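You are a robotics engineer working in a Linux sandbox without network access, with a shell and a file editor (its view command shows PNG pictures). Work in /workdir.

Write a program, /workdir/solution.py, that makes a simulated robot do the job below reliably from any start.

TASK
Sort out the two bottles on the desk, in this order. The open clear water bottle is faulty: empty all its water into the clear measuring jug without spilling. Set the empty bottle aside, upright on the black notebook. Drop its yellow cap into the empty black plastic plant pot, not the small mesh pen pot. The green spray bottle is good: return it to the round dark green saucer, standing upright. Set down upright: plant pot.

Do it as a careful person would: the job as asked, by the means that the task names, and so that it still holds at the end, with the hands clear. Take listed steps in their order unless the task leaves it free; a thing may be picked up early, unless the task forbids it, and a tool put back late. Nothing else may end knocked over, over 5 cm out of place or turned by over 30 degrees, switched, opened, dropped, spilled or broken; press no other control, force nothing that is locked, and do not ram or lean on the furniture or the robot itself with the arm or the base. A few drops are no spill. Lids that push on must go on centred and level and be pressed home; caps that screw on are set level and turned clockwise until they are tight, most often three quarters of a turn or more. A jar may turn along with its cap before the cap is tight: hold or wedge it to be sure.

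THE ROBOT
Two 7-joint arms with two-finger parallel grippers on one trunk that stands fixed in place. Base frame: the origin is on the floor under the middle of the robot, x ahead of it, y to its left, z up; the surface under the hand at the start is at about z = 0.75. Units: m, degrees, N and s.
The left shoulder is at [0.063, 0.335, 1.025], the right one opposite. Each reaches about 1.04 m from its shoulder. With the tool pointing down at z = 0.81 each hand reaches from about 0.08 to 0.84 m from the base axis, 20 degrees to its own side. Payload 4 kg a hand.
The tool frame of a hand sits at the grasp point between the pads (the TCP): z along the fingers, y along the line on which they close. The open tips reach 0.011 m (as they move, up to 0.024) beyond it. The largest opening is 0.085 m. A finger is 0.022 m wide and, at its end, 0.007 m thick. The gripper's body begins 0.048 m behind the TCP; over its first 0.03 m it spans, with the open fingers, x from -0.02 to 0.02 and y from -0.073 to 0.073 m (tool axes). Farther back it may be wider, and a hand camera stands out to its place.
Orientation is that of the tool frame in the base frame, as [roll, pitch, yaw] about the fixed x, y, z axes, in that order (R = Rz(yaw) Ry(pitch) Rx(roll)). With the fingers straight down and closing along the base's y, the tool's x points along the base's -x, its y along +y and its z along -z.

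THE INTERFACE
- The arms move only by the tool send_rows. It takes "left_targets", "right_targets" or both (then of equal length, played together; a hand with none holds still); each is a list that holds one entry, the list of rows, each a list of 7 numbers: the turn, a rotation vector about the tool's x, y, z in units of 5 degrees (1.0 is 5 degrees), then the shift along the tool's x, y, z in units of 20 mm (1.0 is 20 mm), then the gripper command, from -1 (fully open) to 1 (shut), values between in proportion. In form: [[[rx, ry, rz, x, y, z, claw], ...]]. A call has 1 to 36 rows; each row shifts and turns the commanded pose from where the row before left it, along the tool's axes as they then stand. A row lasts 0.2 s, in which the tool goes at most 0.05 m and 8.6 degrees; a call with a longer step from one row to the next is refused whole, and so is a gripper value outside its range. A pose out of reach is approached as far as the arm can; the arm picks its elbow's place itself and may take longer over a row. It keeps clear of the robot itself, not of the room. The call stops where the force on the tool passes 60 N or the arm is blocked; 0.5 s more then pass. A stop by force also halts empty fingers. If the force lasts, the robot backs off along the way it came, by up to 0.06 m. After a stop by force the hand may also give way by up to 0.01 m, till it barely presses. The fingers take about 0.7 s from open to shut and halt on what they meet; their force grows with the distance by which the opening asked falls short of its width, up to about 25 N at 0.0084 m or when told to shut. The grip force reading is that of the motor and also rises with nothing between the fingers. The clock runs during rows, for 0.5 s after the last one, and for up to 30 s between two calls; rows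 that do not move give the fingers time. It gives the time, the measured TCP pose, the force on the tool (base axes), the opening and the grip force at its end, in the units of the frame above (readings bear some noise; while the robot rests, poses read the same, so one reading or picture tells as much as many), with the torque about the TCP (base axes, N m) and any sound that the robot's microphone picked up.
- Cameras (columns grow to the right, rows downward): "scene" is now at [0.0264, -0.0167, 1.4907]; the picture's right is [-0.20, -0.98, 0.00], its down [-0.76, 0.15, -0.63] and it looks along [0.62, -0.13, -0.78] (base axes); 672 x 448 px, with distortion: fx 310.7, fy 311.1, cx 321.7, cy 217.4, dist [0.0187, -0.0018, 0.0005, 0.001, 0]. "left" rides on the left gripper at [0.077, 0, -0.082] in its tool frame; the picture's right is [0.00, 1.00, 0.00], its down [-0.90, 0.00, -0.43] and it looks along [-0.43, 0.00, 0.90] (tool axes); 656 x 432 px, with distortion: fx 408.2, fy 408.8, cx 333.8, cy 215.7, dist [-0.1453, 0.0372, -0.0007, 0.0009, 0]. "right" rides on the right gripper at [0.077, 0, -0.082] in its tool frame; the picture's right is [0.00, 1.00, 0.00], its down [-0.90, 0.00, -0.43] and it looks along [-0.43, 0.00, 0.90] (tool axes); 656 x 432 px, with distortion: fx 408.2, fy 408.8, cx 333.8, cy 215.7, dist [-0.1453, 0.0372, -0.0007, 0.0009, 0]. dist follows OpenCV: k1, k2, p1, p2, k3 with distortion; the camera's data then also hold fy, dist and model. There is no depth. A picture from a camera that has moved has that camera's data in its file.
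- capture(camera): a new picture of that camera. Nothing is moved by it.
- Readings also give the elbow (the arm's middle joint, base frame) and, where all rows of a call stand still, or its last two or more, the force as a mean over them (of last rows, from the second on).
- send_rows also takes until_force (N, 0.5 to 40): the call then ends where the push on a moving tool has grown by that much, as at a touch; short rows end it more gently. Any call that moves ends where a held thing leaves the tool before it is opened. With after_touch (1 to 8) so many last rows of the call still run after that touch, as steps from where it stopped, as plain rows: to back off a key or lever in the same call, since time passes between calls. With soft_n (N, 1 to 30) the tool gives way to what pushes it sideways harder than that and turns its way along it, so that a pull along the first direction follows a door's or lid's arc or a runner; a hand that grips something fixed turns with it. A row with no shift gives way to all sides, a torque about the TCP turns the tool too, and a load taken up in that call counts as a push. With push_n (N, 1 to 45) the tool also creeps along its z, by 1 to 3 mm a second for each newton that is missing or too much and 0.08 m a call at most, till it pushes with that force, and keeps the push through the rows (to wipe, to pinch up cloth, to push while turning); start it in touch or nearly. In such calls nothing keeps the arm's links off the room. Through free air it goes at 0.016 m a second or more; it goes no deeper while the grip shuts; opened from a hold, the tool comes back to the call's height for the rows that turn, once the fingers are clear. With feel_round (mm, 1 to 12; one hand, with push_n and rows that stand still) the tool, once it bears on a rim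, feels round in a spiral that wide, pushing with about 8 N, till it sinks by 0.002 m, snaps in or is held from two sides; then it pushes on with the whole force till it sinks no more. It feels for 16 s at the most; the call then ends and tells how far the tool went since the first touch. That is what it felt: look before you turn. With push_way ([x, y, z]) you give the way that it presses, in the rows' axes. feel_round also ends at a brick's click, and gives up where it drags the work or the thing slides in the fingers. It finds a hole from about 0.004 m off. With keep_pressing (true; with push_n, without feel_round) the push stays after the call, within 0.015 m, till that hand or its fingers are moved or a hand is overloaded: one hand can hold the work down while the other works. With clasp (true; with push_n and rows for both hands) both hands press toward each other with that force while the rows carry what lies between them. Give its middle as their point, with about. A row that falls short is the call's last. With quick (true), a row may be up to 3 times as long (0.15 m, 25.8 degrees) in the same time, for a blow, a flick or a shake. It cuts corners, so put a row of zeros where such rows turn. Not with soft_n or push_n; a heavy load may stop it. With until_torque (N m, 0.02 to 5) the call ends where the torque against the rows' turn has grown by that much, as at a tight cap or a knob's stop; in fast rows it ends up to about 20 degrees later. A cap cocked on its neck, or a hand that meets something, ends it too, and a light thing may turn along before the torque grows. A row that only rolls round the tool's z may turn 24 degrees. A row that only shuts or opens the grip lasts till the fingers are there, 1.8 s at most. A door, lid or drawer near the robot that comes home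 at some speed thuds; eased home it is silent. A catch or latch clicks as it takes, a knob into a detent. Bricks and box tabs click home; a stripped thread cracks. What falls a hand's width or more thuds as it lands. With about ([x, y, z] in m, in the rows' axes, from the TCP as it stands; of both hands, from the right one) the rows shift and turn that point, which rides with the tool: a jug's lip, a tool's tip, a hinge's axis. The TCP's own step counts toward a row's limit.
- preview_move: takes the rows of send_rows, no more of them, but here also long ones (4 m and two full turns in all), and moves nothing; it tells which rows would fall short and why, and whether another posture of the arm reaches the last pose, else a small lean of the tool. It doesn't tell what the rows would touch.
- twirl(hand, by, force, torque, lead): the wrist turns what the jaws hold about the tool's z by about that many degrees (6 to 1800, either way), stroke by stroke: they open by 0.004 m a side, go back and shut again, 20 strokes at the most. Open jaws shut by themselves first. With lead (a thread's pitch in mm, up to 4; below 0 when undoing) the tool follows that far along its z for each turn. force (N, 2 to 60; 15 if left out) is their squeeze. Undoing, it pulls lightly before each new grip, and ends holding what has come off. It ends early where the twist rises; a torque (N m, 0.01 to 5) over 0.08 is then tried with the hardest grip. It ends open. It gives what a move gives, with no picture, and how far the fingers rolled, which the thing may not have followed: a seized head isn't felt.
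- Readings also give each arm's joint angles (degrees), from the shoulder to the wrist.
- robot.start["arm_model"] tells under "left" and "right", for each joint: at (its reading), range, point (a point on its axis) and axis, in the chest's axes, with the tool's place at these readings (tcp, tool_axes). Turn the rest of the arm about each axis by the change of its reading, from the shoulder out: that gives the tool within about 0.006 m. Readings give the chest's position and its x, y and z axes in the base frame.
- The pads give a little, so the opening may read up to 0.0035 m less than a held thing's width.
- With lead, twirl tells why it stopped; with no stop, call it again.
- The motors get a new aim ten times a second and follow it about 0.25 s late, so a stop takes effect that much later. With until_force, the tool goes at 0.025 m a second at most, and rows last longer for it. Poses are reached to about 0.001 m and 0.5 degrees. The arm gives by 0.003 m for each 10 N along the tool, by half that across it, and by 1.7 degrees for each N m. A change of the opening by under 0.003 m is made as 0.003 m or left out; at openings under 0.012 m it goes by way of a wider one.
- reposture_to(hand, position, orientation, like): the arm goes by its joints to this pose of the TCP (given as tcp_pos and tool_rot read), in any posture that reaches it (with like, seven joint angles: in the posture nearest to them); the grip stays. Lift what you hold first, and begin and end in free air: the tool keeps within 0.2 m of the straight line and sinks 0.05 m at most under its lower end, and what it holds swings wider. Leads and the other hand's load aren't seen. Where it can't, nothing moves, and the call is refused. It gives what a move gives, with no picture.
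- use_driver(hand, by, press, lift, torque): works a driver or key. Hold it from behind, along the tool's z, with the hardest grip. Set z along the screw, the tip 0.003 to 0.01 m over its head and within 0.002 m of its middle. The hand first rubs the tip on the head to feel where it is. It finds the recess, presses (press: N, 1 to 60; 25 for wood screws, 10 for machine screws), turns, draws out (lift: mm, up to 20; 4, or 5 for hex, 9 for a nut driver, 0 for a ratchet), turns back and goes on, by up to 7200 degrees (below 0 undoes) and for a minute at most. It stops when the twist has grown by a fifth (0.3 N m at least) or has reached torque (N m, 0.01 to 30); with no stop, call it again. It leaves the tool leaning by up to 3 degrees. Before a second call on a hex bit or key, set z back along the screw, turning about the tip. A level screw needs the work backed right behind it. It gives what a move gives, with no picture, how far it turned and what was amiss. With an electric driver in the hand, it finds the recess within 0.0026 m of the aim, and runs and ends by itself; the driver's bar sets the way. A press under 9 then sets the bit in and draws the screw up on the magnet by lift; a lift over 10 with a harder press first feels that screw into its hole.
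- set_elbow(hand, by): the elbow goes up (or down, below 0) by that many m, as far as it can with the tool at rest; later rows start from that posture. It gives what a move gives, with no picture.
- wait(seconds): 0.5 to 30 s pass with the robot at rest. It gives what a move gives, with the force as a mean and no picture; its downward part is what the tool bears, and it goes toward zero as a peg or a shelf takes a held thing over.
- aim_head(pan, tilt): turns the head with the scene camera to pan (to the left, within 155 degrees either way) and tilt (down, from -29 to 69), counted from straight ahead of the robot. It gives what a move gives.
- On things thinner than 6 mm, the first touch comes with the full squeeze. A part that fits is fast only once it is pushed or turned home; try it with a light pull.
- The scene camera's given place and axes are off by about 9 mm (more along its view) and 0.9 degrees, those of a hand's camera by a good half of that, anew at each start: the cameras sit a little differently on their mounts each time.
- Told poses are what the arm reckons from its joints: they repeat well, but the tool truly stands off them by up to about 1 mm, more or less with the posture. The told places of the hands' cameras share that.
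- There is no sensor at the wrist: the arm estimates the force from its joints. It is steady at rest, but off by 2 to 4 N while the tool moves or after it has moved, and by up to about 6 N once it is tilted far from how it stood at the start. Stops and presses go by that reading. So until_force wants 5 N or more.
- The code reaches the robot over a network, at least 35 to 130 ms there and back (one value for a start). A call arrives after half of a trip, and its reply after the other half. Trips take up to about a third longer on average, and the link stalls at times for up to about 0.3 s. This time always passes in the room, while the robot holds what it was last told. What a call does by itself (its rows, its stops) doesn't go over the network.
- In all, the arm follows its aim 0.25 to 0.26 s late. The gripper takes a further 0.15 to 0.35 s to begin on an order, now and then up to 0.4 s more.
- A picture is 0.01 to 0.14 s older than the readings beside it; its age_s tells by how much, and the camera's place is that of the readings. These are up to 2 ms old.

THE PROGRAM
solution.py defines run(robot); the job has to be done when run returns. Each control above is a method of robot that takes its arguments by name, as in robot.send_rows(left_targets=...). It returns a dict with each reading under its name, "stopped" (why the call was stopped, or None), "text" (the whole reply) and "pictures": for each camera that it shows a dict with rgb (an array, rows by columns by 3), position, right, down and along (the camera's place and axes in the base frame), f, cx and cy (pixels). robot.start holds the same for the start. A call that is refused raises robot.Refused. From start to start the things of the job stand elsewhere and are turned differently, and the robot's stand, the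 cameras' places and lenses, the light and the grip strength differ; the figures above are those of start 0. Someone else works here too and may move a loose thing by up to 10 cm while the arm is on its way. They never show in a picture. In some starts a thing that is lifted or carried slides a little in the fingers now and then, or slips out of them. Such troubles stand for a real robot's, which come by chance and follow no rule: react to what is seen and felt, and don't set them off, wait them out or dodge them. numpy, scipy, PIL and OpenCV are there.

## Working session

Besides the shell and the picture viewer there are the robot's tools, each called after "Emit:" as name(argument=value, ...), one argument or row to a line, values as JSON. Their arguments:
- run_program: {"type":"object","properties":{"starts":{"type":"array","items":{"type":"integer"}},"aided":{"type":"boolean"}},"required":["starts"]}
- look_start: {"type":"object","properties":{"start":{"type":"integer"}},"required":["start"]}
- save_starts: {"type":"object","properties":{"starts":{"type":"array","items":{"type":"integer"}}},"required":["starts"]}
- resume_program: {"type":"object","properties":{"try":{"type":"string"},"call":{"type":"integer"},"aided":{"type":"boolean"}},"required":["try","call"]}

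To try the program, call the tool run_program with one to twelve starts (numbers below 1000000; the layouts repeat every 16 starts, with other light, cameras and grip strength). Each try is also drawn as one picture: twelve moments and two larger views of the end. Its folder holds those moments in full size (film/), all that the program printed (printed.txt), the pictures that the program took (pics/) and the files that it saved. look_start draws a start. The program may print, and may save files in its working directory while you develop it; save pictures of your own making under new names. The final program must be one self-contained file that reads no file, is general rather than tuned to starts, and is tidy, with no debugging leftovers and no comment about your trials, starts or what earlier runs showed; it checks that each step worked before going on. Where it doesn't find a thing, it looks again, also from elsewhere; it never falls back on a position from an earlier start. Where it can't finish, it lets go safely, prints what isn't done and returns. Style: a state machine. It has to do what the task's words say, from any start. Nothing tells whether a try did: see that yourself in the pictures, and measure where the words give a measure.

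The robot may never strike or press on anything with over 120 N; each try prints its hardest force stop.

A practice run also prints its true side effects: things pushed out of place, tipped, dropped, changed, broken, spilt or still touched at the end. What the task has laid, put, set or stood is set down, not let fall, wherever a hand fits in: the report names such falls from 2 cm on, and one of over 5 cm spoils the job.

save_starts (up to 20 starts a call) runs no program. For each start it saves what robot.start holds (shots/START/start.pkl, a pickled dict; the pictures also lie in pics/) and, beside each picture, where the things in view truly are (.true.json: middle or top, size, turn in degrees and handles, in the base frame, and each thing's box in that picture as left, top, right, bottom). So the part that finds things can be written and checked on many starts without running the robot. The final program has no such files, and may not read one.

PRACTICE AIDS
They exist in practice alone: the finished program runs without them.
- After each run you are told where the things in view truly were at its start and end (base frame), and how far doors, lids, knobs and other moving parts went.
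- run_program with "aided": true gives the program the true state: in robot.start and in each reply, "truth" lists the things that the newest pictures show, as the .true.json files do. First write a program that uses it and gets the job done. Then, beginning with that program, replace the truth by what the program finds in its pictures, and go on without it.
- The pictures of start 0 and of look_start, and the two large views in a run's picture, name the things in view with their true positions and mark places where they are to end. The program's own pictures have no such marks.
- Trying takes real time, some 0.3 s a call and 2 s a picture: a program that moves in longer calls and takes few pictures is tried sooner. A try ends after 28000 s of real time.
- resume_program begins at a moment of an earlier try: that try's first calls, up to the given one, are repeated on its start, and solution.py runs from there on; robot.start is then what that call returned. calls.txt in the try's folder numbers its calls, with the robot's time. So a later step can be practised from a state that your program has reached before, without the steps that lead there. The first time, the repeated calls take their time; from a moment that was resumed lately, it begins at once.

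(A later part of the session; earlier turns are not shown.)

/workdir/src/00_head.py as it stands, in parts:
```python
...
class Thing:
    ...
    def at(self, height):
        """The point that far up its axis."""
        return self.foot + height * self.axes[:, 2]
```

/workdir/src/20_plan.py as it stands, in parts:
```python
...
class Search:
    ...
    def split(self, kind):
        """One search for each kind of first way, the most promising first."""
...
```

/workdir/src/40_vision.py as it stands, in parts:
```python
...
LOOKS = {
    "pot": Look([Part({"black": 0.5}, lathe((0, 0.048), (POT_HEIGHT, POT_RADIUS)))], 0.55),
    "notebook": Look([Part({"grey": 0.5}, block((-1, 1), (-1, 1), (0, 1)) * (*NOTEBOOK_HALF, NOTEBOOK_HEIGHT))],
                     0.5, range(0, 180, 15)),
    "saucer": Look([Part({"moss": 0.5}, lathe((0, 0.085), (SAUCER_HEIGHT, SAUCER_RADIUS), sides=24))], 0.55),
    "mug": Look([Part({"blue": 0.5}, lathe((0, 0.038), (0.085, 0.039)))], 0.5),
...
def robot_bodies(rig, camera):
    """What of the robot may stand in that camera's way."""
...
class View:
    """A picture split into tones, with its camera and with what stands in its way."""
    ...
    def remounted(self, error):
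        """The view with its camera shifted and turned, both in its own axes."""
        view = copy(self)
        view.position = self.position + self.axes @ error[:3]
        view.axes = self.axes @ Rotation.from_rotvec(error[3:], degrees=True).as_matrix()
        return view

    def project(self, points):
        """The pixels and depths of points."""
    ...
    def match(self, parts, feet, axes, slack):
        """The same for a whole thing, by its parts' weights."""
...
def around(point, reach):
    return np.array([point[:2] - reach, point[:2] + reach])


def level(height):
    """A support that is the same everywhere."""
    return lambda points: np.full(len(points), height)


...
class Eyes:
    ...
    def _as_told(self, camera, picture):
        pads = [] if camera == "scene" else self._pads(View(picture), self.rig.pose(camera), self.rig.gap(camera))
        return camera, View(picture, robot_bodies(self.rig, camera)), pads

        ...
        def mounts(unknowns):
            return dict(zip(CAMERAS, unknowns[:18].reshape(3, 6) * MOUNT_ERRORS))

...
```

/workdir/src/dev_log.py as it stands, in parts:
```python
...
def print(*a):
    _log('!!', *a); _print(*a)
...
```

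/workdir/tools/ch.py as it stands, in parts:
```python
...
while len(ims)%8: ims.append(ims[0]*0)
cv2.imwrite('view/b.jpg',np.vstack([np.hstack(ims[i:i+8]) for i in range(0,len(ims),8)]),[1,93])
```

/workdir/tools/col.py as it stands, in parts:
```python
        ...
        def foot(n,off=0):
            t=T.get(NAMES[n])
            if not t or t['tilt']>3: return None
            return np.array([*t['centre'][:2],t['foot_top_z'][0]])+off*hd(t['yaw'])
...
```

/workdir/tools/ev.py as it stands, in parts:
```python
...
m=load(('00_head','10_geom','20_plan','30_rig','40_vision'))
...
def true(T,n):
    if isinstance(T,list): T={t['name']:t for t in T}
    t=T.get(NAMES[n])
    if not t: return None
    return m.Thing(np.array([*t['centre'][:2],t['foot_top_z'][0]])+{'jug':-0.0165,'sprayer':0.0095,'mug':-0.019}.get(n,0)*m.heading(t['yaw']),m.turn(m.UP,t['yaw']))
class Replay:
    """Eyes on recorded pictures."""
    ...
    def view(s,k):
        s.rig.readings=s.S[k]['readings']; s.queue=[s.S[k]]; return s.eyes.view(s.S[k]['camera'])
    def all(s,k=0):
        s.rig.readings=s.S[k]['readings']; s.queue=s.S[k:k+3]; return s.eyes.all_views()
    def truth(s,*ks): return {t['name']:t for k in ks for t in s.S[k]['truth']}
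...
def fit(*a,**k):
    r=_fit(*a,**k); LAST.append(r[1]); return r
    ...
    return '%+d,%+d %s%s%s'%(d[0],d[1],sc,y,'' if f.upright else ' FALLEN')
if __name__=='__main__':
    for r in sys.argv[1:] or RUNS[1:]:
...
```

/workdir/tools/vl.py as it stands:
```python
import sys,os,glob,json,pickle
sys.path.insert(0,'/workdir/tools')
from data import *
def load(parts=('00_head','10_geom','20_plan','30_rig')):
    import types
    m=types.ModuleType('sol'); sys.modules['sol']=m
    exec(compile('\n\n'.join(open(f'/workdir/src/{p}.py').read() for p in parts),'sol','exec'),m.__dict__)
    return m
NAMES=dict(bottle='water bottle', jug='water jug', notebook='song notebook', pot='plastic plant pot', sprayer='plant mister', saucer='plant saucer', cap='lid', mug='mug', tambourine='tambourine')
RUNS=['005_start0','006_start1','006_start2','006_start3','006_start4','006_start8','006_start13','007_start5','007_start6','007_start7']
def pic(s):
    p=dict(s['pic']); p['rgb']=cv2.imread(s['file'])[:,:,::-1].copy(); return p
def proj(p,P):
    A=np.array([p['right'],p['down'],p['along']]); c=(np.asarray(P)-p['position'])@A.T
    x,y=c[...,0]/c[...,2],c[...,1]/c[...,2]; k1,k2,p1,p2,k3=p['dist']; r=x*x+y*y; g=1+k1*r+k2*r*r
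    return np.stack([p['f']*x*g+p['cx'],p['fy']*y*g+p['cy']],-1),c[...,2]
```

Emit:
run_program(
  starts=[3,32,33,34,36,37,39,40],
  aided=true,
)

```text
start 3: the program ran to its end; ended at 252 s after 98 calls; force stops 0; side effects: none; picture: runs/009_start3/film.png
truly, at the start (base frame, m): water bottle middle [0.659, -0.204, 0.856], turned -64.0 degrees; water jug middle [0.595, -0.038, 0.822], turned -5.0 degrees; song notebook middle [0.824, 0.277, 0.756], turned 68.0 degrees; lid middle [0.67, 0.42, 0.756], turned -90.0 degrees; plastic plant pot middle [0.544, 0.293, 0.81], turned 16.0 degrees; plant mister middle [0.764, -0.29, 0.862], turned 57.0 degrees; plant saucer middle [0.562, -0.444, 0.76], turned -179.0 degrees
truly, at the end (base frame, m): water bottle middle [0.824, 0.282, 0.869], turned -16.0 degrees; water jug middle [0.595, -0.038, 0.822], turned -5.0 degrees; song notebook middle [0.824, 0.277, 0.756], turned 68.0 degrees; lid middle [0.546, 0.292, 0.76], turned -109.0 degrees; plastic plant pot middle [0.544, 0.293, 0.81], turned 16.0 degrees; plant mister middle [0.559, -0.45, 0.867], turned 75.0 degrees; plant saucer middle [0.562, -0.444, 0.76], turned -179.0 degrees; plant mister trigger middle [0.551, -0.479, 0.935], turned to -0.0 degrees (shut 0.0, open 20.0)
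truly, parts that move: plant mister trigger turns from 0 (shut) to 20 (open) degrees: -0 at the start, -0 to -0 on the way, -0 at the end; f six piano key turns from 0 (shut) to 2 (open) degrees: -0 at the start, -0 to -0 on the way, -0 at the end; e six piano key turns from 0 (shut) to 2 (open) degrees: -0 at the start, -0 to -0 on the way, -0 at the end; g six piano key turns from 0 (shut) to 2 (open) degrees: -0 at the start, -0 to -0 on the way, -0 at the end; d six piano key turns from 0 (shut) to 2 (open) degrees: -0 at the start, -0 to -0 on the way, -0 at the end; f three piano key turns from 0 (shut) to 2 (open) degrees: -0 at the start, -0 to -0 on the way, -0 at the end; e three piano key turns from 0 (shut) to 2 (open) degrees: -0 at the start, -0 to -0 on the way, -0 at the end; g three piano key turns from 0 (shut) to 2 (open) degrees: -0 at the start, -0 to -0 on the way, -0 at the end

start 32: the program ran to its end; ended at 255 s after 102 calls; force stops 0; side effects: none; picture: runs/009_start32/film.png
truly, at the start (base frame, m): water bottle middle [0.576, -0.103, 0.856], turned 54.0 degrees; water jug middle [0.526, 0.12, 0.822], turned -134.0 degrees; song notebook middle [0.76, 0.28, 0.756], turned -10.0 degrees; lid middle [0.57, 0.47, 0.756], turned -90.0 degrees; plastic plant pot middle [0.554, 0.331, 0.81], turned 122.0 degrees; plant mister middle [0.643, -0.216, 0.862], turned 16.0 degrees; plant saucer middle [0.48, -0.55, 0.76], turned -94.0 degrees; plant mister trigger middle [0.613, -0.225, 0.93], turned to -0.0 degrees (shut 0.0, open 20.0)
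truly, at the end (base frame, m): water bottle middle [0.764, 0.282, 0.869], turned 105.0 degrees; water jug middle [0.526, 0.12, 0.822], turned -134.0 degrees; song notebook middle [0.76, 0.28, 0.756], turned -10.0 degrees; lid middle [0.554, 0.33, 0.76], turned -114.0 degrees; plastic plant pot middle [0.554, 0.331, 0.81], turned 122.0 degrees; plant mister middle [0.469, -0.541, 0.867], turned -46.0 degrees; plant saucer middle [0.48, -0.55, 0.76], turned -94.0 degrees; plant mister trigger middle [0.448, -0.519, 0.935], turned to -0.0 degrees (shut 0.0, open 20.0); tambourine middle [0.755, -0.541, 0.774], turned -90.0 degrees; computer mouse middle [0.75, 0.5, 0.769], turned -82.0 degrees
truly, parts that move: plant mister trigger turns from 0 (shut) to 20 (open) degrees: -0 at the start, -0 to -0 on the way, -0 at the end; f five piano key turns from 0 (shut) to 2 (open) degrees: -0 at the start, -0 to -0 on the way, -0 at the end; e five piano key turns from 0 (shut) to 2 (open) degrees: -0 at the start, -0 to -0 on the way, -0 at the end; d five piano key turns from 0 (shut) to 2 (open) degrees: -0 at the start, -0 to -0 on the way, -0 at the end; g five piano key turns from 0 (shut) to 2 (open) degrees: -0 at the start, -0 to -0 on the way, -0 at the end; a five piano key turns from 0 (shut) to 2 (open) degrees: -0 at the start, -0 to -0 on the way, -0 at the end; b five piano key turns from 0 (shut) to 2 (open) degrees: -0 at the start, -0 to -0 on the way, -0 at the end; c six piano key turns from 0 (shut) to 2 (open) degrees: -0 at the start, -0 to -0 on the way, -0 at the end

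start 33: the program ran to its end; ended at 247 s after 96 calls; force stops 0; side effects: none; picture: runs/009_start33/film.png
truly, at the start (base frame, m): water bottle middle [0.554, -0.264, 0.856], turned -17.0 degrees; water jug middle [0.5, 0.085, 0.822], turned 83.0 degrees; song notebook middle [0.777, 0.307, 0.756], turned 26.0 degrees; lid middle [0.62, 0.47, 0.756], turned -90.0 degrees; plastic plant pot middle [0.553, 0.314, 0.81], turned -148.0 degrees; plant mister middle [0.808, -0.217, 0.862], turned -157.0 degrees; plant saucer middle [0.522, -0.545, 0.76], turned -101.0 degrees
truly, at the end (base frame, m): water bottle middle [0.78, 0.313, 0.869], turned 10.0 degrees; water jug middle [0.5, 0.085, 0.822], turned 83.0 degrees; song notebook middle [0.777, 0.307, 0.756], turned 26.0 degrees; lid middle [0.554, 0.31, 0.76], turned -107.0 degrees; plastic plant pot middle [0.553, 0.314, 0.81], turned -148.0 degrees; plant mister middle [0.531, -0.532, 0.867], turned -135.0 degrees; plant saucer middle [0.522, -0.545, 0.759], turned -101.0 degrees; plant mister trigger middle [0.552, -0.51, 0.935], turned to -0.0 degrees (shut 0.0, open 20.0)
truly, parts that move: plant mister trigger turns from 0 (shut) to 20 (open) degrees: -0 at the start, -0 to -0 on the way, -0 at the end; g four piano key turns from 0 (shut) to 2 (open) degrees: -0 at the start, -0 to -0 on the way, -0 at the end; f four piano key turns from 0 (shut) to 2 (open) degrees: -0 at the start, -0 to -0 on the way, -0 at the end; a four piano key turns from 0 (shut) to 2 (open) degrees: -0 at the start, -0 to -0 on the way, -0 at the end; e four piano key turns from 0 (shut) to 2 (open) degrees: -0 at the start, -0 to -0 on the way, -0 at the end; f three piano key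 turns from 0 (shut) to 2 (open) degrees: -0 at the start, -0 to -0 on the way, -0 at the end; g three piano key turns from 0 (shut) to 2 (open) degrees: -0 at the start, -0 to -0 on the way, -0 at the end; e three piano key turns from 0 (shut) to 2 (open) degrees: -0 at the start, -0 to -0 on the way, -0 at the end

start 34: the program ran to its end; ended at 237 s after 96 calls; force stops 0; side effects: none; picture: runs/009_start34/film.png
truly, at the start (base frame, m): water bottle middle [0.532, -0.213, 0.856], turned -56.0 degrees; water jug middle [0.512, 0.091, 0.822], turned -119.0 degrees; song notebook middle [0.758, 0.217, 0.756], turned -103.0 degrees; lid middle [0.62, 0.42, 0.756], turned -90.0 degrees; plastic plant pot middle [0.496, 0.329, 0.81], turned -128.0 degrees; plant mister middle [0.727, -0.414, 0.862], turned -141.0 degrees; plant saucer middle [0.522, -0.594, 0.76], turned -111.0 degrees
truly, at the end (base frame, m): water bottle middle [0.758, 0.218, 0.869], turned -53.0 degrees; water jug middle [0.512, 0.091, 0.822], turned -119.0 degrees; song notebook middle [0.758, 0.217, 0.756], turned -103.0 degrees; lid middle [0.496, 0.328, 0.76], turned -131.0 degrees; plastic plant pot middle [0.496, 0.329, 0.81], turned -128.0 degrees; plant mister middle [0.53, -0.583, 0.867], turned -150.0 degrees; plant saucer middle [0.522, -0.594, 0.76], turned -111.0 degrees; plant mister trigger middle [0.557, -0.568, 0.935], turned to -0.0 degrees (shut 0.0, open 20.0)
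truly, parts that move: plant mister trigger turns from 0 (shut) to 20 (open) degrees: -0 at the start, -0 to -0 on the way, -0 at the end; a three piano key turns from 0 (shut) to 2 (open) degrees: -0 at the start, -0 to -0 on the way, -0 at the end; g three piano key turns from 0 (shut) to 2 (open) degrees: -0 at the start, -0 to -0 on the way, -0 at the end; b three piano key turns from 0 (shut) to 2 (open) degrees: -0 at the start, -0 to -0 on the way, -0 at the end; f three piano key turns from 0 (shut) to 2 (open) degrees: -0 at the start, -0 to -0 on the way, -0 at the end; c four piano key turns from 0 (shut) to 2 (open) degrees: -0 at the start, -0 to -0 on the way, -0 at the end; e three piano key turns from 0 (shut) to 2 (open) degrees: -0 at the start, -0 to -0 on the way, -0 at the end; d four piano key turns from 0 (shut) to 2 (open) degrees: -0 at the start, -0 to -0 on the way, -0 at the end

start 36: the program ran to its end; ended at 251 s after 97 calls; force stops 0; side effects: none; picture: runs/009_start36/film.png
truly, at the start (base frame, m): water bottle middle [0.457, -0.07, 0.856], turned -90.0 degrees; water jug middle [0.573, 0.068, 0.822], turned -2.0 degrees; song notebook middle [0.784, 0.233, 0.756], turned 168.0 degrees; lid middle [0.62, 0.42, 0.756], turned -90.0 degrees; plastic plant pot middle [0.513, 0.241, 0.81], turned 20.0 degrees; plant mister middle [0.765, -0.253, 0.862], turned -176.0 degrees; plant saucer middle [0.507, -0.336, 0.76], turned -4.0 degrees
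truly, at the end (base frame, m): water bottle middle [0.78, 0.235, 0.869], turned -89.0 degrees; water jug middle [0.573, 0.068, 0.822], turned -2.0 degrees; song notebook middle [0.784, 0.233, 0.756], turned 168.0 degrees; lid middle [0.512, 0.239, 0.76], turned -127.0 degrees; plastic plant pot middle [0.513, 0.241, 0.81], turned 21.0 degrees; plant mister middle [0.512, -0.326, 0.867], turned -150.0 degrees; plant saucer middle [0.507, -0.336, 0.76], turned -4.0 degrees; plant mister trigger middle [0.538, -0.311, 0.935], turned to -0.0 degrees (shut 0.0, open 20.0)
truly, parts that move: plant mister trigger turns from 0 (shut) to 20 (open) degrees: -0 at the start, -0 to -0 on the way, -0 at the end; g three piano key turns from 0 (shut) to 2 (open) degrees: -0 at the start, -0 to -0 on the way, -0 at the end; a three piano key turns from 0 (shut) to 2 (open) degrees: -0 at the start, -0 to -0 on the way, -0 at the end; f three piano key turns from 0 (shut) to 2 (open) degrees: -0 at the start, -0 to -0 on the way, -0 at the end; b three piano key turns from 0 (shut) to 2 (open) degrees: -0 at the start, -0 to -0 on the way, -0 at the end; e three piano key turns from 0 (shut) to 2 (open) degrees: -0 at the start, -0 to -0 on the way, -0 at the end; c four piano key turns from 0 (shut) to 2 (open) degrees: -0 at the start, -0 to -0 on the way, -0 at the end; d three piano key turns from 0 (shut) to 2 (open) degrees: -0 at the start, -0 to -0 on the way, -0 at the end

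start 37: the program ran to its end; ended at 239 s after 96 calls; force stops 0; side effects: none; picture: runs/009_start37/film.png
truly, at the start (base frame, m): water bottle middle [0.569, -0.227, 0.856], turned 141.0 degrees; water jug middle [0.493, 0.09, 0.822], turned -60.0 degrees; song notebook middle [0.714, 0.303, 0.756], turned -5.0 degrees; plastic plant pot middle [0.469, 0.356, 0.81], turned 108.0 degrees; plant mister middle [0.664, -0.346, 0.862], turned 35.0 degrees; plant saucer middle [0.499, -0.57, 0.76], turned 110.0 degrees
truly, at the end (base frame, m): water bottle middle [0.719, 0.306, 0.869], turned 119.0 degrees; water jug middle [0.493, 0.09, 0.822], turned -60.0 degrees; song notebook middle [0.714, 0.303, 0.756], turned -5.0 degrees; lid middle [0.469, 0.353, 0.76], turned -124.0 degrees; plastic plant pot middle [0.469, 0.356, 0.81], turned 108.0 degrees; plant mister middle [0.488, -0.572, 0.867], turned 15.0 degrees; plant saucer middle [0.499, -0.57, 0.76], turned 110.0 degrees; plant mister trigger middle [0.459, -0.579, 0.935], turned to -0.0 degrees (shut 0.0, open 20.0); computer mouse middle [0.75, 0.5, 0.769], turned -82.0 degrees
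truly, parts that move: plant mister trigger turns from 0 (shut) to 20 (open) degrees: -0 at the start, -0 to -0 on the way, -0 at the end; g six piano key turns from 0 (shut) to 2 (open) degrees: -0 at the start, -0 to -0 on the way, -0 at the end; a six piano key turns from 0 (shut) to 2 (open) degrees: -0 at the start, -0 to -0 on the way, -0 at the end; f six piano key turns from 0 (shut) to 2 (open) degrees: -0 at the start, -0 to -0 on the way, -0 at the end; b six piano key turns from 0 (shut) to 2 (open) degrees: -0 at the start, -0 to -0 on the way, -0 at the end; f three piano key turns from 0 (shut) to 2 (open) degrees: -0 at the start, -0 to -0 on the way, -0 at the end; g three piano key turns from 0 (shut) to 2 (open) degrees: -0 at the start, -0 to -0 on the way, -0 at the end; e three piano key turns from 0 (shut) to 2 (open) degrees: -0 at the start, -0 to -0 on the way, -0 at the end

start 39: the program ran to its end; ended at 259 s after 104 calls; force stops 0; side effects: none; picture: runs/009_start39/film.png
truly, at the start (base frame, m): water bottle middle [0.45, -0.033, 0.856], turned 114.0 degrees; water jug middle [0.503, 0.143, 0.822], turned -127.0 degrees; song notebook middle [0.732, 0.291, 0.756], turned -95.0 degrees; lid middle [0.57, 0.42, 0.756], turned -90.0 degrees; plastic plant pot middle [0.445, 0.331, 0.81], turned 93.0 degrees; plant mister middle [0.792, -0.315, 0.862], turned -24.0 degrees; plant saucer middle [0.478, -0.375, 0.76], turned -136.0 degrees
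truly, at the end (base frame, m): water bottle middle [0.728, 0.29, 0.869], turned 144.0 degrees; water jug middle [0.503, 0.143, 0.822], turned -127.0 degrees; song notebook middle [0.732, 0.291, 0.756], turned -95.0 degrees; lid middle [0.444, 0.328, 0.76], turned -130.0 degrees; plastic plant pot middle [0.445, 0.331, 0.81], turned 93.0 degrees; plant mister middle [0.476, -0.366, 0.867], turned -90.0 degrees; plant saucer middle [0.478, -0.375, 0.76], turned -136.0 degrees; plant mister trigger middle [0.476, -0.335, 0.935], turned to -0.0 degrees (shut 0.0, open 20.0)
truly, parts that move: plant mister trigger turns from 0 (shut) to 20 (open) degrees: -0 at the start, -0 to -0 on the way, -0 at the end; g four piano key turns from 0 (shut) to 2 (open) degrees: -0 at the start, -0 to -0 on the way, -0 at the end; f four piano key turns from 0 (shut) to 2 (open) degrees: -0 at the start, -0 to -0 on the way, -0 at the end; a four piano key turns from 0 (shut) to 2 (open) degrees: -0 at the start, -0 to -0 on the way, -0 at the end; e four piano key turns from 0 (shut) to 2 (open) degrees: -0 at the start, -0 to -0 on the way, -0 at the end; b four piano key turns from 0 (shut) to 2 (open) degrees: -0 at the start, -0 to -0 on the way, -0 at the end; d four piano key turns from 0 (shut) to 2 (open) degrees: -0 at the start, -0 to -0 on the way, -0 at the end; f three piano key turns from 0 (shut) to 2 (open) degrees: -0 at the start, -0 to -0 on the way, -0 at the end

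start 40: the program ran to its end; ended at 237 s after 93 calls; force stops 0; side effects: none; picture: runs/009_start40/film.png
truly, at the start (base frame, m): water bottle middle [0.557, -0.32, 0.856], turned 31.0 degrees; water jug middle [0.527, 0.017, 0.822], turned 174.0 degrees; song notebook middle [0.779, 0.199, 0.756], turned -90.0 degrees; lid middle [0.62, 0.42, 0.756], turned -90.0 degrees; plastic plant pot middle [0.566, 0.257, 0.81], turned 82.0 degrees; plant mister middle [0.866, -0.346, 0.862], turned 80.0 degrees; plant saucer middle [0.51, -0.603, 0.76], turned 101.0 degrees
truly, at the end (base frame, m): water bottle middle [0.775, 0.197, 0.869], turned 45.0 degrees; water jug middle [0.527, 0.017, 0.822], turned 174.0 degrees; song notebook middle [0.779, 0.199, 0.756], turned -90.0 degrees; plastic plant pot middle [0.566, 0.257, 0.81], turned 82.0 degrees; plant mister middle [0.505, -0.606, 0.867], turned 60.0 degrees; plant saucer middle [0.51, -0.603, 0.76], turned 101.0 degrees; plant mister trigger middle [0.49, -0.632, 0.935], turned to -0.0 degrees (shut 0.0, open 20.0)
truly, parts that move: plant mister trigger turns from 0 (shut) to 20 (open) degrees: -0 at the start, -0 to -0 on the way, -0 at the end; a three piano key turns from 0 (shut) to 2 (open) degrees: -0 at the start, -0 to -0 on the way, -0 at the end; b three piano key turns from 0 (shut) to 2 (open) degrees: -0 at the start, -0 to -0 on the way, -0 at the end; g three piano key turns from 0 (shut) to 2 (open) degrees: -0 at the start, -0 to -0 on the way, -0 at the end; c four piano key turns from 0 (shut) to 2 (open) degrees: -0 at the start, -0 to -0 on the way, -0 at the end; d four piano key turns from 0 (shut) to 2 (open) degrees: -0 at the start, -0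 to -0 on the way, -0 at the end; f three piano key turns from 0 (shut) to 2 (open) degrees: -0 at the start, -0 to -0 on the way, -0 at the end; e four piano key turns from 0 (shut) to 2 (open) degrees: -0 at the start, -0 to -0 on the way, -0 at the end
```

```bash
cd /workdir && cp solution.py /tmp/sol_009.py && python3 tools/brief.py 009; cat runs/009_*/printed.txt
```

```text
===== 009_start3 real 651 
   plan [(-10, 25), (-10, 25), ((-10, 25), 0), (-90, 0), (-90, 0), -75, -75] ease 0.50
   stand_sprayer CHANGE plant mister [0.764, -0.29, 0.862] -> [0.558, -0.452, 0.903] tilt 0 yaw 75.0 inhand [-7. -0. -6.] tilt 0
   low pot 102 note 93 sauc 105 mug 64 tamb 83 spra 74 bott 69 jug 81 cap 99 bott* 79 jug** 87 note* 93 cap** 105 pot** 94 spra* 66 sauc* 104
===== 009_start32 real 655 
   stand_bottle CHANGE water bottle [0.617, 0.221, 1.04] -> [0.756, 0.29, 0.9] tilt 2 yaw 105.0 inhand [-10.  -0. -11.] tilt 0
   stand_bottle as_held bottle [(array([ 0.002, -0.001,  0.752]), 0.0788598599561055), (array([-0.01 , -0.016, -1.94 ]), 0.5701452117613132)] CHANGED
   stand_sprayer CHANGE plant mister [0.643, -0.216, 0.862] -> [0.471, -0.543, 0.901] tilt 0 yaw -46.0 inhand [10. -2. -2.] tilt 0
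   low pot 88 note 88 sauc 86 mug 70 tamb 91 spra 77 bott 73 jug 67 cap 107 bott* 78 jug** 81 note* 98 cap** 105 pot** 96 spra* 76 sauc* 103
===== 009_start33 real 650 
   stand_sprayer CHANGE plant mister [0.808, -0.217, 0.862] -> [0.527, -0.535, 0.902] tilt 1 yaw -135.0 inhand [ 9. -0.  8.] tilt 0
   low pot 93 note 92 sauc 88 mug 73 tamb 97 spra 69 bott 74 jug 75 cap 106 bott* 84 jug** 84 note* 96 cap** 103 pot** 96 spra* 67 sauc* 102
===== 009_start34 real 582 
   stand_sprayer CHANGE plant mister [0.727, -0.414, 0.862] -> [0.529, -0.587, 0.899] tilt 0 yaw -150.0 inhand [ 9. -0.  7.] tilt 0
   low pot 101 note 92 sauc 81 mug 66 tamb 80 spra 66 bott 76 jug 80 cap 88 bott* 83 jug** 73 note* 102 cap** 105 pot** 95 spra* 74 sauc* 104
===== 009_start36 real 640 
   survey find mug 3 0.72 [0.801 0.028 0.75 ] yaw 33 err [ 1. -8.  0.]
   stand_sprayer CHANGE plant mister [0.765, -0.253, 0.862] -> [0.51, -0.332, 0.901] tilt 1 yaw -150.0 inhand [ 9. -1.  4.] tilt 0
   low pot 97 note 96 sauc 107 mug 65 tamb 80 spra 70 bott 70 jug 75 cap 108 bott* 82 jug** 76 note* 97 cap** 105 pot** 91 spra* 73 sauc* 105
===== 009_start37 real 615 
   pour as_held bottle [(array([-0.001,  0.003,  0.466]), 0.38285351574945525), (array([-0.002,  0.005,  1.412]), 0.5760032491287905)] CHANGED
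   pour find jug 2 0.52 [0.489 0.113 0.75 ] yaw -59 err [5. 9. 1.] dyaw 0
   pour CHANGE water bottle [0.515, -0.012, 1.041] -> [0.515, -0.003, 1.046] tilt 1 yaw -154.0 inhand [ 2. -0. -6.] tilt 0
   stand_bottle CHANGE water bottle [0.515, -0.003, 1.046] -> [0.711, 0.309, 0.91] tilt 2 yaw 119.0 inhand [ 2.  1. -8.] tilt 0
   stand_bottle as_held bottle [(array([ 0.   , -0.006,  2.147]), 0.3440946759017941), (array([ 0.002, -0.013, -2.581]), 0.5448317618430958)] CHANGED
   stand_bottle find notebook 2 1.02 [0.717 0.312 0.75 ] yaw -4 err [3. 9. 0.]
   stand_sprayer CHANGE plant mister [0.664, -0.346, 0.862] -> [0.49, -0.568, 0.903] tilt 0 yaw 15.0 inhand [-10.  -0.  -3.] tilt 0
   low pot 97 note 82 sauc 87 mug 61 tamb 86 spra 66 bott 68 jug 66 cap 89 bott* 81 jug** 52 note* 102 cap** 104 pot** 77 spra* 65 sauc* 103
===== 009_start39 real 666 
   plan [(30, 25), (30, 25), ((30, 25), 0), (-30, 180), (-30, 180), -30, -30] ease 0.52
   stand_sprayer CHANGE plant mister [0.792, -0.315, 0.862] -> [0.475, -0.366, 0.901] tilt 0 yaw -90.0 inhand [10.  0. -3.] tilt 0
   survey find tambourine 3 0.85 [ 0.743 -0.591  0.75 ] yaw 12 err [-12.   0.   0.]
   low pot 92 note 93 sauc 106 mug 71 tamb 79 spra 72 bott 72 jug 62 cap 84 bott* 77 jug** 76 note* 90 cap** 104 pot** 95 spra* 80 sauc* 104
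===== 009_start40 real 645 
   survey find sprayer 3 0.53/0.37 [ 0.86 -0.34  0.75] yaw 83 err [-8. -3.  1.] dyaw 3
   survey find sprayer 3 0.62 [ 0.859 -0.341  0.75 ] yaw 83 err [-9. -5.  1.] dyaw 3
   survey find sprayer 3 0.61 [ 0.859 -0.341  0.75 ] yaw 83 err [-9. -4.  1.] dyaw 3
   survey find saucer 3 0.68 [ 0.512 -0.595  0.75 ] yaw -7 err [ 2.  8. -1.]
   low pot 89 note 85 sauc 68 mug 66 tamb 67 spra 53 bott 65 jug 74 cap 105 bott* 82 jug** 72 note* 86 cap** 103 pot** 93 spra* 74 sauc* 105
```

View /workdir/runs/009_start40/film.png

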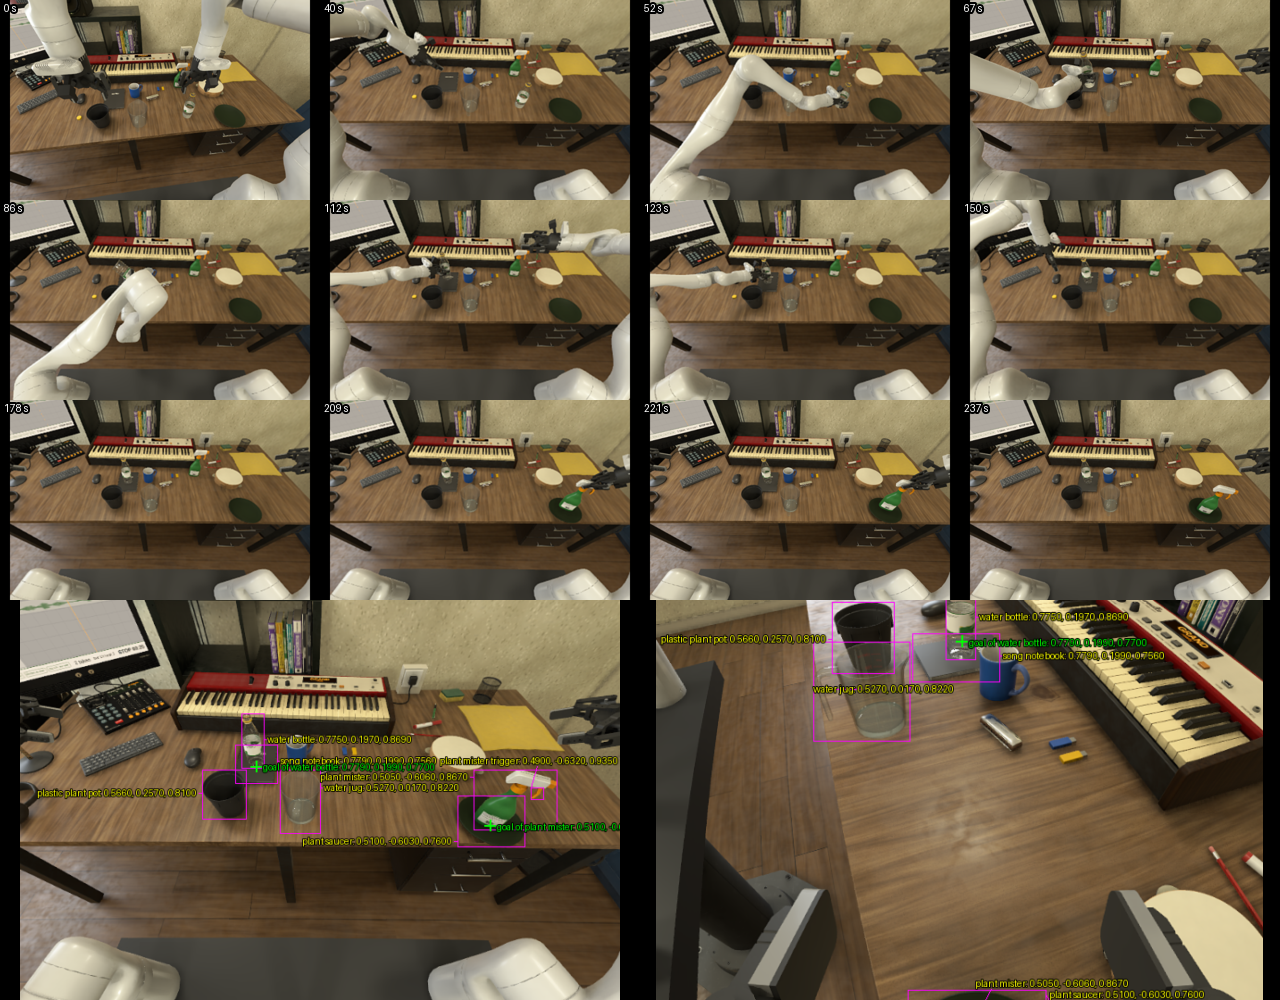

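```bash
cd /workdir && cat > tools/calerr.py <<'EOF'
"""per shot: how far off (mm at the thing) each camera puts the landmarks after gauging. calerr.py runs"""
import sys; sys.path.insert(0,'tools')
from ev import *
for r in sys.argv[1:]:
    P=Replay(r)
    ls=m.least_squares; info=[]
    def LS(f,x,**k):
        o=ls(f,x,**k); info.append((len(o.fun)-len(x))//2); info.append(np.abs(o.fun[len(x):]).max().round(1)); return o
    m.least_squares=LS; P.all(); m.least_squares=ls
    print(r,'sightings,maxres',info,*[(e*[1000,1000,1000,1,1,1]).round(1) for e in P.eyes.mounts.values()])
    for k,S in enumerate(P.S):
        if S['state']=='survey' and k>2 or S['holds'].get(S['camera']): continue
        v=P.view(k); out=[]
        for n in ('pot','notebook','saucer','mug','tambourine','sprayer'):
            T=true(P.truth(*range(max(k,2)+1)),n); L=m.LOOKS[n]
            if T is None or T.foot[2]>.76: continue
            if v.match(L.parts,T.foot[None],T.axes[None],m.FINE)[1,0]<.75: continue
            f,s=m.fit(L,[v],m.around(T.foot,0.03),m.level(T.foot[2])); out.append('%s %+d,%+d %.2f'%(n[:3],*(1000*(f.foot-T.foot))[:2],s))
        print('   ',k,S['camera'],S['state'],' | '.join(out))
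EOF
python3 tools/calerr.py 009_start37 009_start40
```

```text
009_start37 sightings,maxres [20, np.float64(4.4)] [ 0.5 -1.6  1.2  0.5  0.1  0.1] [-4.1 -0.9 -6.2  0.   0.1 -0. ] [0.4 3.3 5.6 0.  0.1 0. ]
    0 scene survey pot +0,+0 0.75 | not +0,+0 0.61 | sau -3,+4 0.71 | spr -1,+5 0.55
    1 left survey pot +0,+0 0.83 | not +0,+0 0.75
    2 right survey spr +0,+4 0.70
    3 left take_bottle sau +0,+0 0.87
    4 left take_bottle sau +1,+1 0.84 | tam -4,+1 0.55
    5 right pour mug +11,+12 0.48
    7 scene pour sau -4,+5 0.71 | tam -5,+0 0.60 | spr -1,+5 0.55
    8 right pour mug +10,+12 0.54
    9 right stand_bottle pot -2,+10 0.69 | not +4,+10 0.81
    11 scene stand_bottle pot +0,+0 0.73 | not +0,+0 0.57 | sau -2,+6 0.71 | mug -1,+0 0.45 | tam -6,+0 0.60 | spr -1,+5 0.55
    15 left take_cap pot +4,-1 0.93
    16 left take_cap 
    18 left drop_cap pot +0,+0 0.82 | not +5,+3 0.63
    22 right take_sprayer tam -3,+4 0.86
    23 right take_sprayer 
    24 left stand_sprayer sau -2,+2 0.69
    26 scene stand_sprayer pot +0,+0 0.74 | not +0,+0 0.53 | sau +0,+4 0.55 | mug +0,+0 0.44 | tam -6,+6 0.67
009_start40 sightings,maxres [22, np.float64(9.8)] [ 1.3  4.1  0.2 -0.8  0.1 -0.5] [ 0.5 -2.1  4.3  0.2 -0.1  0. ] [-1.4 -4.7  5.3  0.1 -0.1  0. ]
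    0 scene survey pot +2,+2 0.74 | not +3,+0 0.64 | sau +2,+6 0.70 | spr +6,+0 0.50
    1 left survey pot -1,+0 0.69 | not +0,-2 0.77
    2 right survey pot -2,-24 0.52 | not -15,-15 0.45 | spr -12,-7 0.55
    3 left take_bottle sau +0,+4 0.90
    4 left take_bottle sau +1,+3 0.94 | tam -4,-1 0.89
    5 right pour pot -4,-8 0.48 | not -9,-10 0.66 | mug -26,-41 0.35
    7 scene pour sau +1,+5 0.70 | mug +2,+2 0.48 | tam -2,+3 0.64 | spr +6,+0 0.50
    8 right pour pot -2,-11 0.52 | not -8,-13 0.65 | mug -23,-43 0.36
    9 right stand_bottle not -3,-3 0.63 | mug -1,-4 0.34
    11 scene stand_bottle pot +2,+2 0.67 | not +2,+0 0.56 | sau +2,+6 0.70 | mug +2,+2 0.48 | tam -2,+2 0.64 | spr +6,+0 0.50
    15 left take_cap pot +1,+0 0.81
    16 left take_cap 
    18 left drop_cap pot +0,+0 0.90
    22 right take_sprayer mug -1,+0 0.42
    23 right take_sprayer 
    24 left stand_sprayer sau +1,+4 0.73 | tam -5,-2 0.82
    26 scene stand_sprayer pot +1,+2 0.74 | not +4,+0 0.54 | sau +5,+3 0.54 | mug +2,+2 0.48 | tam -2,+3 0.64
```

```bash
cd /workdir && cat > tools/ov.py <<'EOF'
"""overlay of true things on gauged views: ov.py run:k,k ..."""
import sys; sys.path.insert(0,'tools')
from ev import *
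ims=[]
for spec in sys.argv[1:]:
    r,ks=spec.split(':'); P=Replay(r); P.all()
    for k in map(int,ks.split(',')):
        v=P.view(k); i=cv2.resize(cv2.imread(P.S[k]['file']),None,fx=1.25,fy=1.25,interpolation=cv2.INTER_CUBIC)
        for n in m.LOOKS:
            T=true(P.truth(*range(max(k,2)+1)),n)
            if T is None: continue
            for p in m.LOOKS[n].parts:
                px,d=v.project(T.foot+p.corners@T.axes.T)
                if d.min()>.05: cv2.polylines(i,[cv2.convexHull((((px+.5)*1.25-.5)*16).astype(np.int32))],True,(255,0,255),1,cv2.LINE_AA,4)
        cv2.putText(i,f"{r} {k} {P.S[k]['camera']}",(5,20),0,0.6,(0,255,255),2); ims.append(cv2.resize(i,(820,540)))
while len(ims)%2: ims.append(ims[0]*0)
cv2.imwrite('view/b.jpg',np.vstack([np.hstack(ims[i:i+2]) for i in range(0,len(ims),2)]),[1,90])
EOF
python3 tools/ov.py 009_start40:2,5 009_start37:2,9
```

```text
(no output)
```

View /workdir/view/b.jpg

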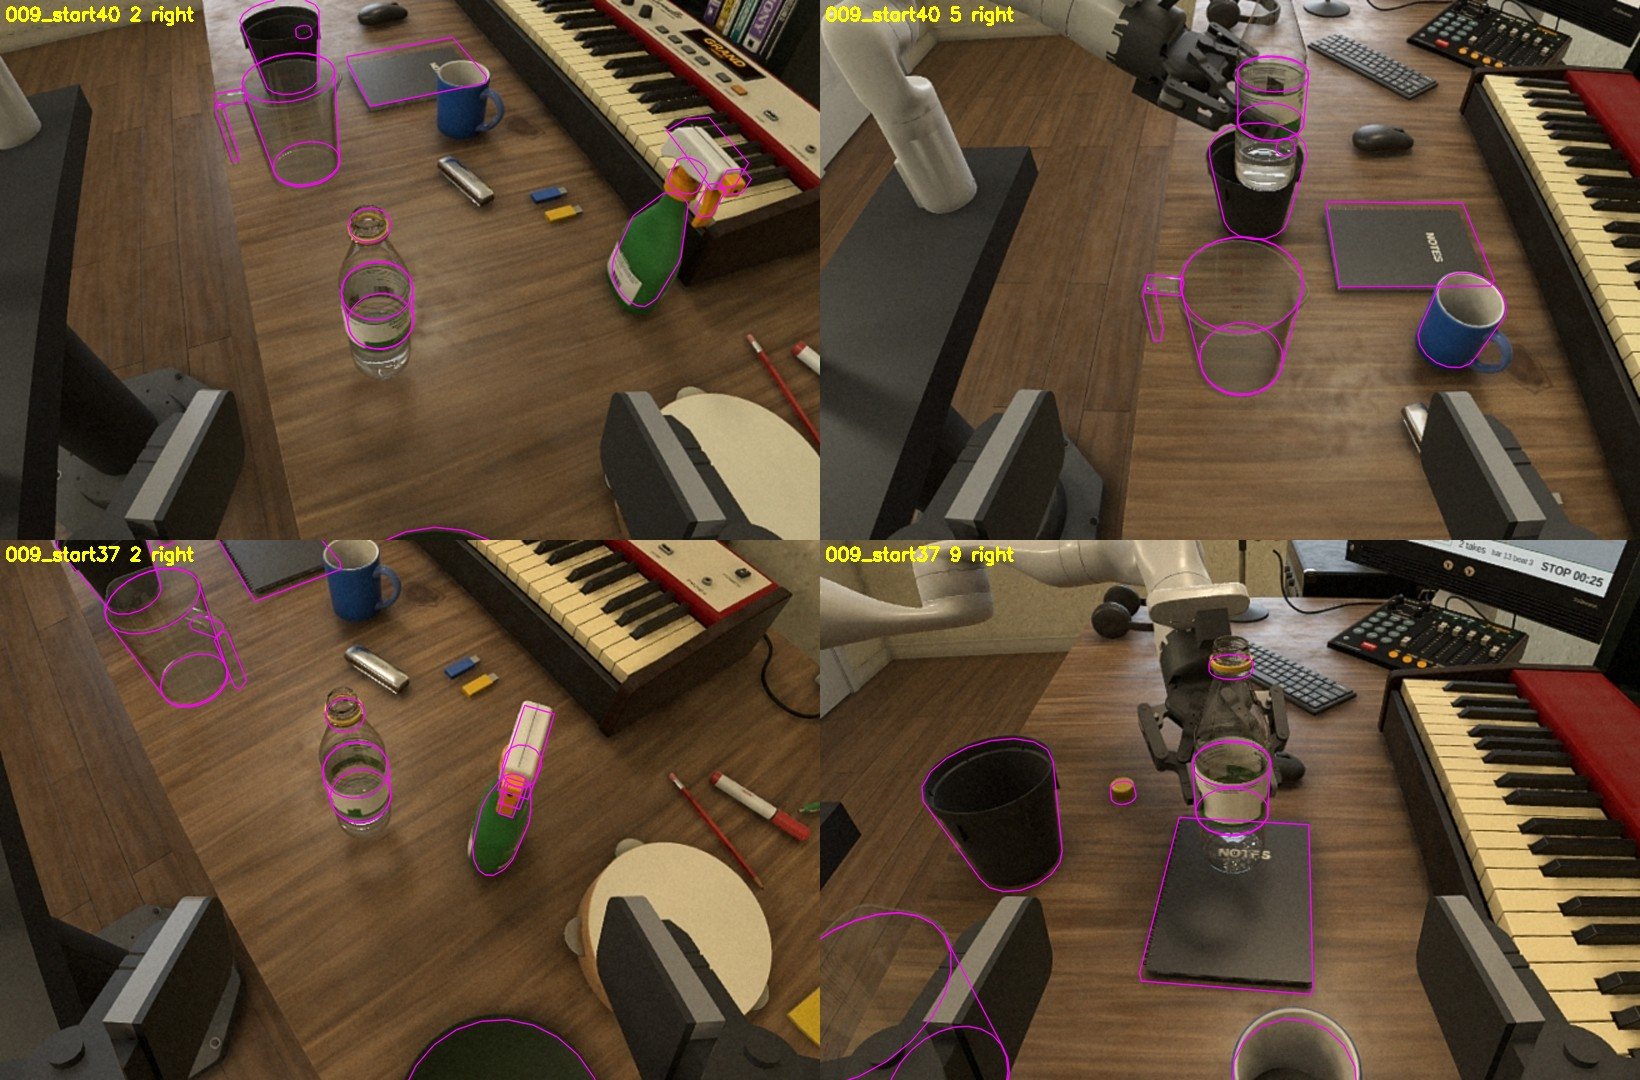

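```bash
cd /workdir && cat > tools/gdata.py <<'EOF'
"""caches sightings for gauge experiments"""
import sys; sys.path.insert(0,'tools')
from ev import *
LM=("pot","notebook","saucer","mug","tambourine","sprayer")
for r in sys.argv[1:]:
    P=Replay(r); f=P.D['dir']+'/gauge.pkl'
    if os.path.exists(f): continue
    def told(k):
        P.rig.readings=P.S[k]['readings']; c=P.S[k]['camera']; p=pic(P.S[k])
        return P.eyes._as_told(c,p) if k<3 else (c,m.View(p,m.robot_bodies(P.rig,c)),[])
    ks=[k for k,S in enumerate(P.S) if k<3 or S['state']!='survey' and not S['holds'].get(S['camera']) and S['camera']!='scene'][:14]
    T=[(k,told(k)) for k in ks]+[(-1,t) for t in P.eyes.first_views]
    out=[]
    def light(v):
        v=m.copy(v); return dict(position=v.position,axes=v.axes,focal=v.focal,centre=v.centre,lens=v.lens)
    for k,(c,v,pads) in T:
        out+=[dict(k=k,camera=c,view=light(v),name='pad',point=p,pixel=px) for p,px in pads]
    for n in LM:
        L=m.LOOKS[n]; rough=m.fit(L,[T[0][1][1]],m.DESK_AREA,m.level(.75))[0]; mid=L.parts[0].corners[:,2].mean(); tr=true(P.truth(*range(len(P.S)) if n!='sprayer' else range(3)),n)
        for k,(c,v,_) in T:
            if n=='sprayer' and k>2 and P.S[k]['state']=='stand_sprayer': continue
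            if v.match(L.parts,rough.foot[None],rough.axes[None],m.FINE)[1,0]<.3: continue
            t,_=m.fit(L,[v],m.around(rough.foot,.04),m.level(.75)); e,s=v.match(L.parts,t.foot[None],t.axes[None],m.FINE)[:,0]
            out.append(dict(k=k,camera=c,view=light(v),name=n,point=rough.at(mid),pixel=v.project(t.at(mid))[0],ev=e,seen=s,true=tr and tr.at(mid),state=P.S[k]['state']))
    pickle.dump(out,open(f,'wb')); print(r,len(out),flush=True)
EOF
export OMP_NUM_THREADS=1 OPENBLAS_NUM_THREADS=1; python3 tools/gdata.py $(cd runs; ls -d 009*) > /tmp/a.txt 2>&1 & python3 tools/gdata.py $(cd runs; ls -d 008* 007*) > /tmp/b.txt 2>&1; wait; cat /tmp/a.txt /tmp/b.txt | tr '\n' ' '
cat > tools/gexp.py <<'EOF'
import sys; sys.path.insert(0,'tools')
from ev import *
LM=("pot","notebook","saucer","mug","tambourine","sprayer")
DATA={f.split('/')[-2]:pickle.load(open(f,'rb')) for f in sorted(glob.glob('/workdir/runs/*/gauge.pkl'))}
for D in DATA.values():
    for s in D:
        v=m.View.__new__(m.View); v.__dict__.update(s['view']); s['view']=v
def gauge(D,ok,sig=1.2,padsig=1.2,loss='soft_l1',ME=m.MOUNT_ERRORS,plainprior=False):
    S=[s for s in D if (s['name']=='pad' or ok(s))]
    mounts=lambda u:dict(zip(m.CAMERAS,u[:18].reshape(3,6)*ME))
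    def mis(u):
        e,sh=mounts(u),np.pad(.05*u[18:].reshape(-1,2),(0,1))
        return np.concatenate([u]+[(s['view'].remounted(e[s['camera']]).project(s['point']+sh[LM.index(s['name']) if s['name']!='pad' else -1])[0]-s['pixel'])/(padsig if s['name']=='pad' else sig) for s in S])
    return mounts(m.least_squares(mis,np.zeros(30),loss=loss).x)
def test(name,ok,**k):
    R={c:[] for c in m.CAMERAS}
    for r,D in DATA.items():
        M=gauge(D,ok,**k)
        for c in R:
            e=[s['view'].remounted(M[c]).project(s['true'])[0]-s['pixel'] for s in D if s['name'] not in('pad','mug') and s['camera']==c and s['true'] is not None and s['seen']>.75 and s['ev']>.6*s['seen']]
            R[c].append(np.median(np.linalg.norm(e,axis=1)))
    print('%-28s'%name,*['%s mean %.2f max %.1f'%(c,np.mean(v),np.max(v)) for c,v in R.items()],np.round(R['right'],0).astype(int),flush=True)
if __name__=='__main__':
    for sn,ev in ((.75,.7),(.75,.6),(.75,.5),(.5,.6),(.5,.7)):
        test(f'{sn} {ev}',lambda s:s['k']<3 and s['seen']>sn and s['ev']>ev*s['seen'])
    test('nomug .6 .55',lambda s:s['k']<3 and s['seen']>.6 and s['ev']>.55*s['seen'] and s['name']!='mug')
    test('all views .75 .6',lambda s:s['seen']>.75 and s['ev']>.6*s['seen'])
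EOF
python3 tools/gexp.py
```

```text
009_start3 61 009_start32 65 009_start33 56 009_start34 57 009_start36 62 009_start37 57 009_start39 57 009_start40 55 007_start5 54 007_start6 56 007_start7 37 008_start21 70 008_start23 56 008_start25 59 008_start27 48 008_start28 61 008_start30 64 0.75 0.7                     scene mean 0.99 max 1.5 left mean 2.01 max 3.6 right mean 2.58 max 5.2 [1 4 2 3 2 2 3 3 2 1 1 1 2 3 5 4 5]
0.75 0.6                     scene mean 0.96 max 1.6 left mean 1.95 max 3.8 right mean 2.33 max 4.0 [2 4 1 2 2 2 3 3 1 1 3 1 1 2 4 3 3]
0.75 0.5                     scene mean 0.96 max 1.6 left mean 2.00 max 3.8 right mean 2.32 max 4.0 [2 4 1 2 2 2 3 3 2 2 3 1 1 2 4 3 3]
0.5 0.6                      scene mean 1.04 max 1.8 left mean 1.98 max 4.1 right mean 2.35 max 4.3 [2 4 1 2 2 2 3 3 2 2 3 2 1 2 4 2 3]
0.5 0.7                      scene mean 1.05 max 1.7 left mean 2.02 max 4.0 right mean 2.49 max 5.1 [1 4 2 2 2 2 3 2 2 2 2 2 2 2 4 3 5]
nomug .6 .55                 scene mean 1.01 max 1.8 left mean 2.03 max 4.1 right mean 2.43 max 5.3 [3 4 2 3 2 2 3 2 1 1 2 2 2 2 5 4 2]
all views .75 .6             scene mean 0.96 max 1.4 left mean 2.00 max 3.9 right mean 2.02 max 4.1 [2 4 1 2 2 2 2 2 1 2 2 1 1 2 3 2 2]
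```

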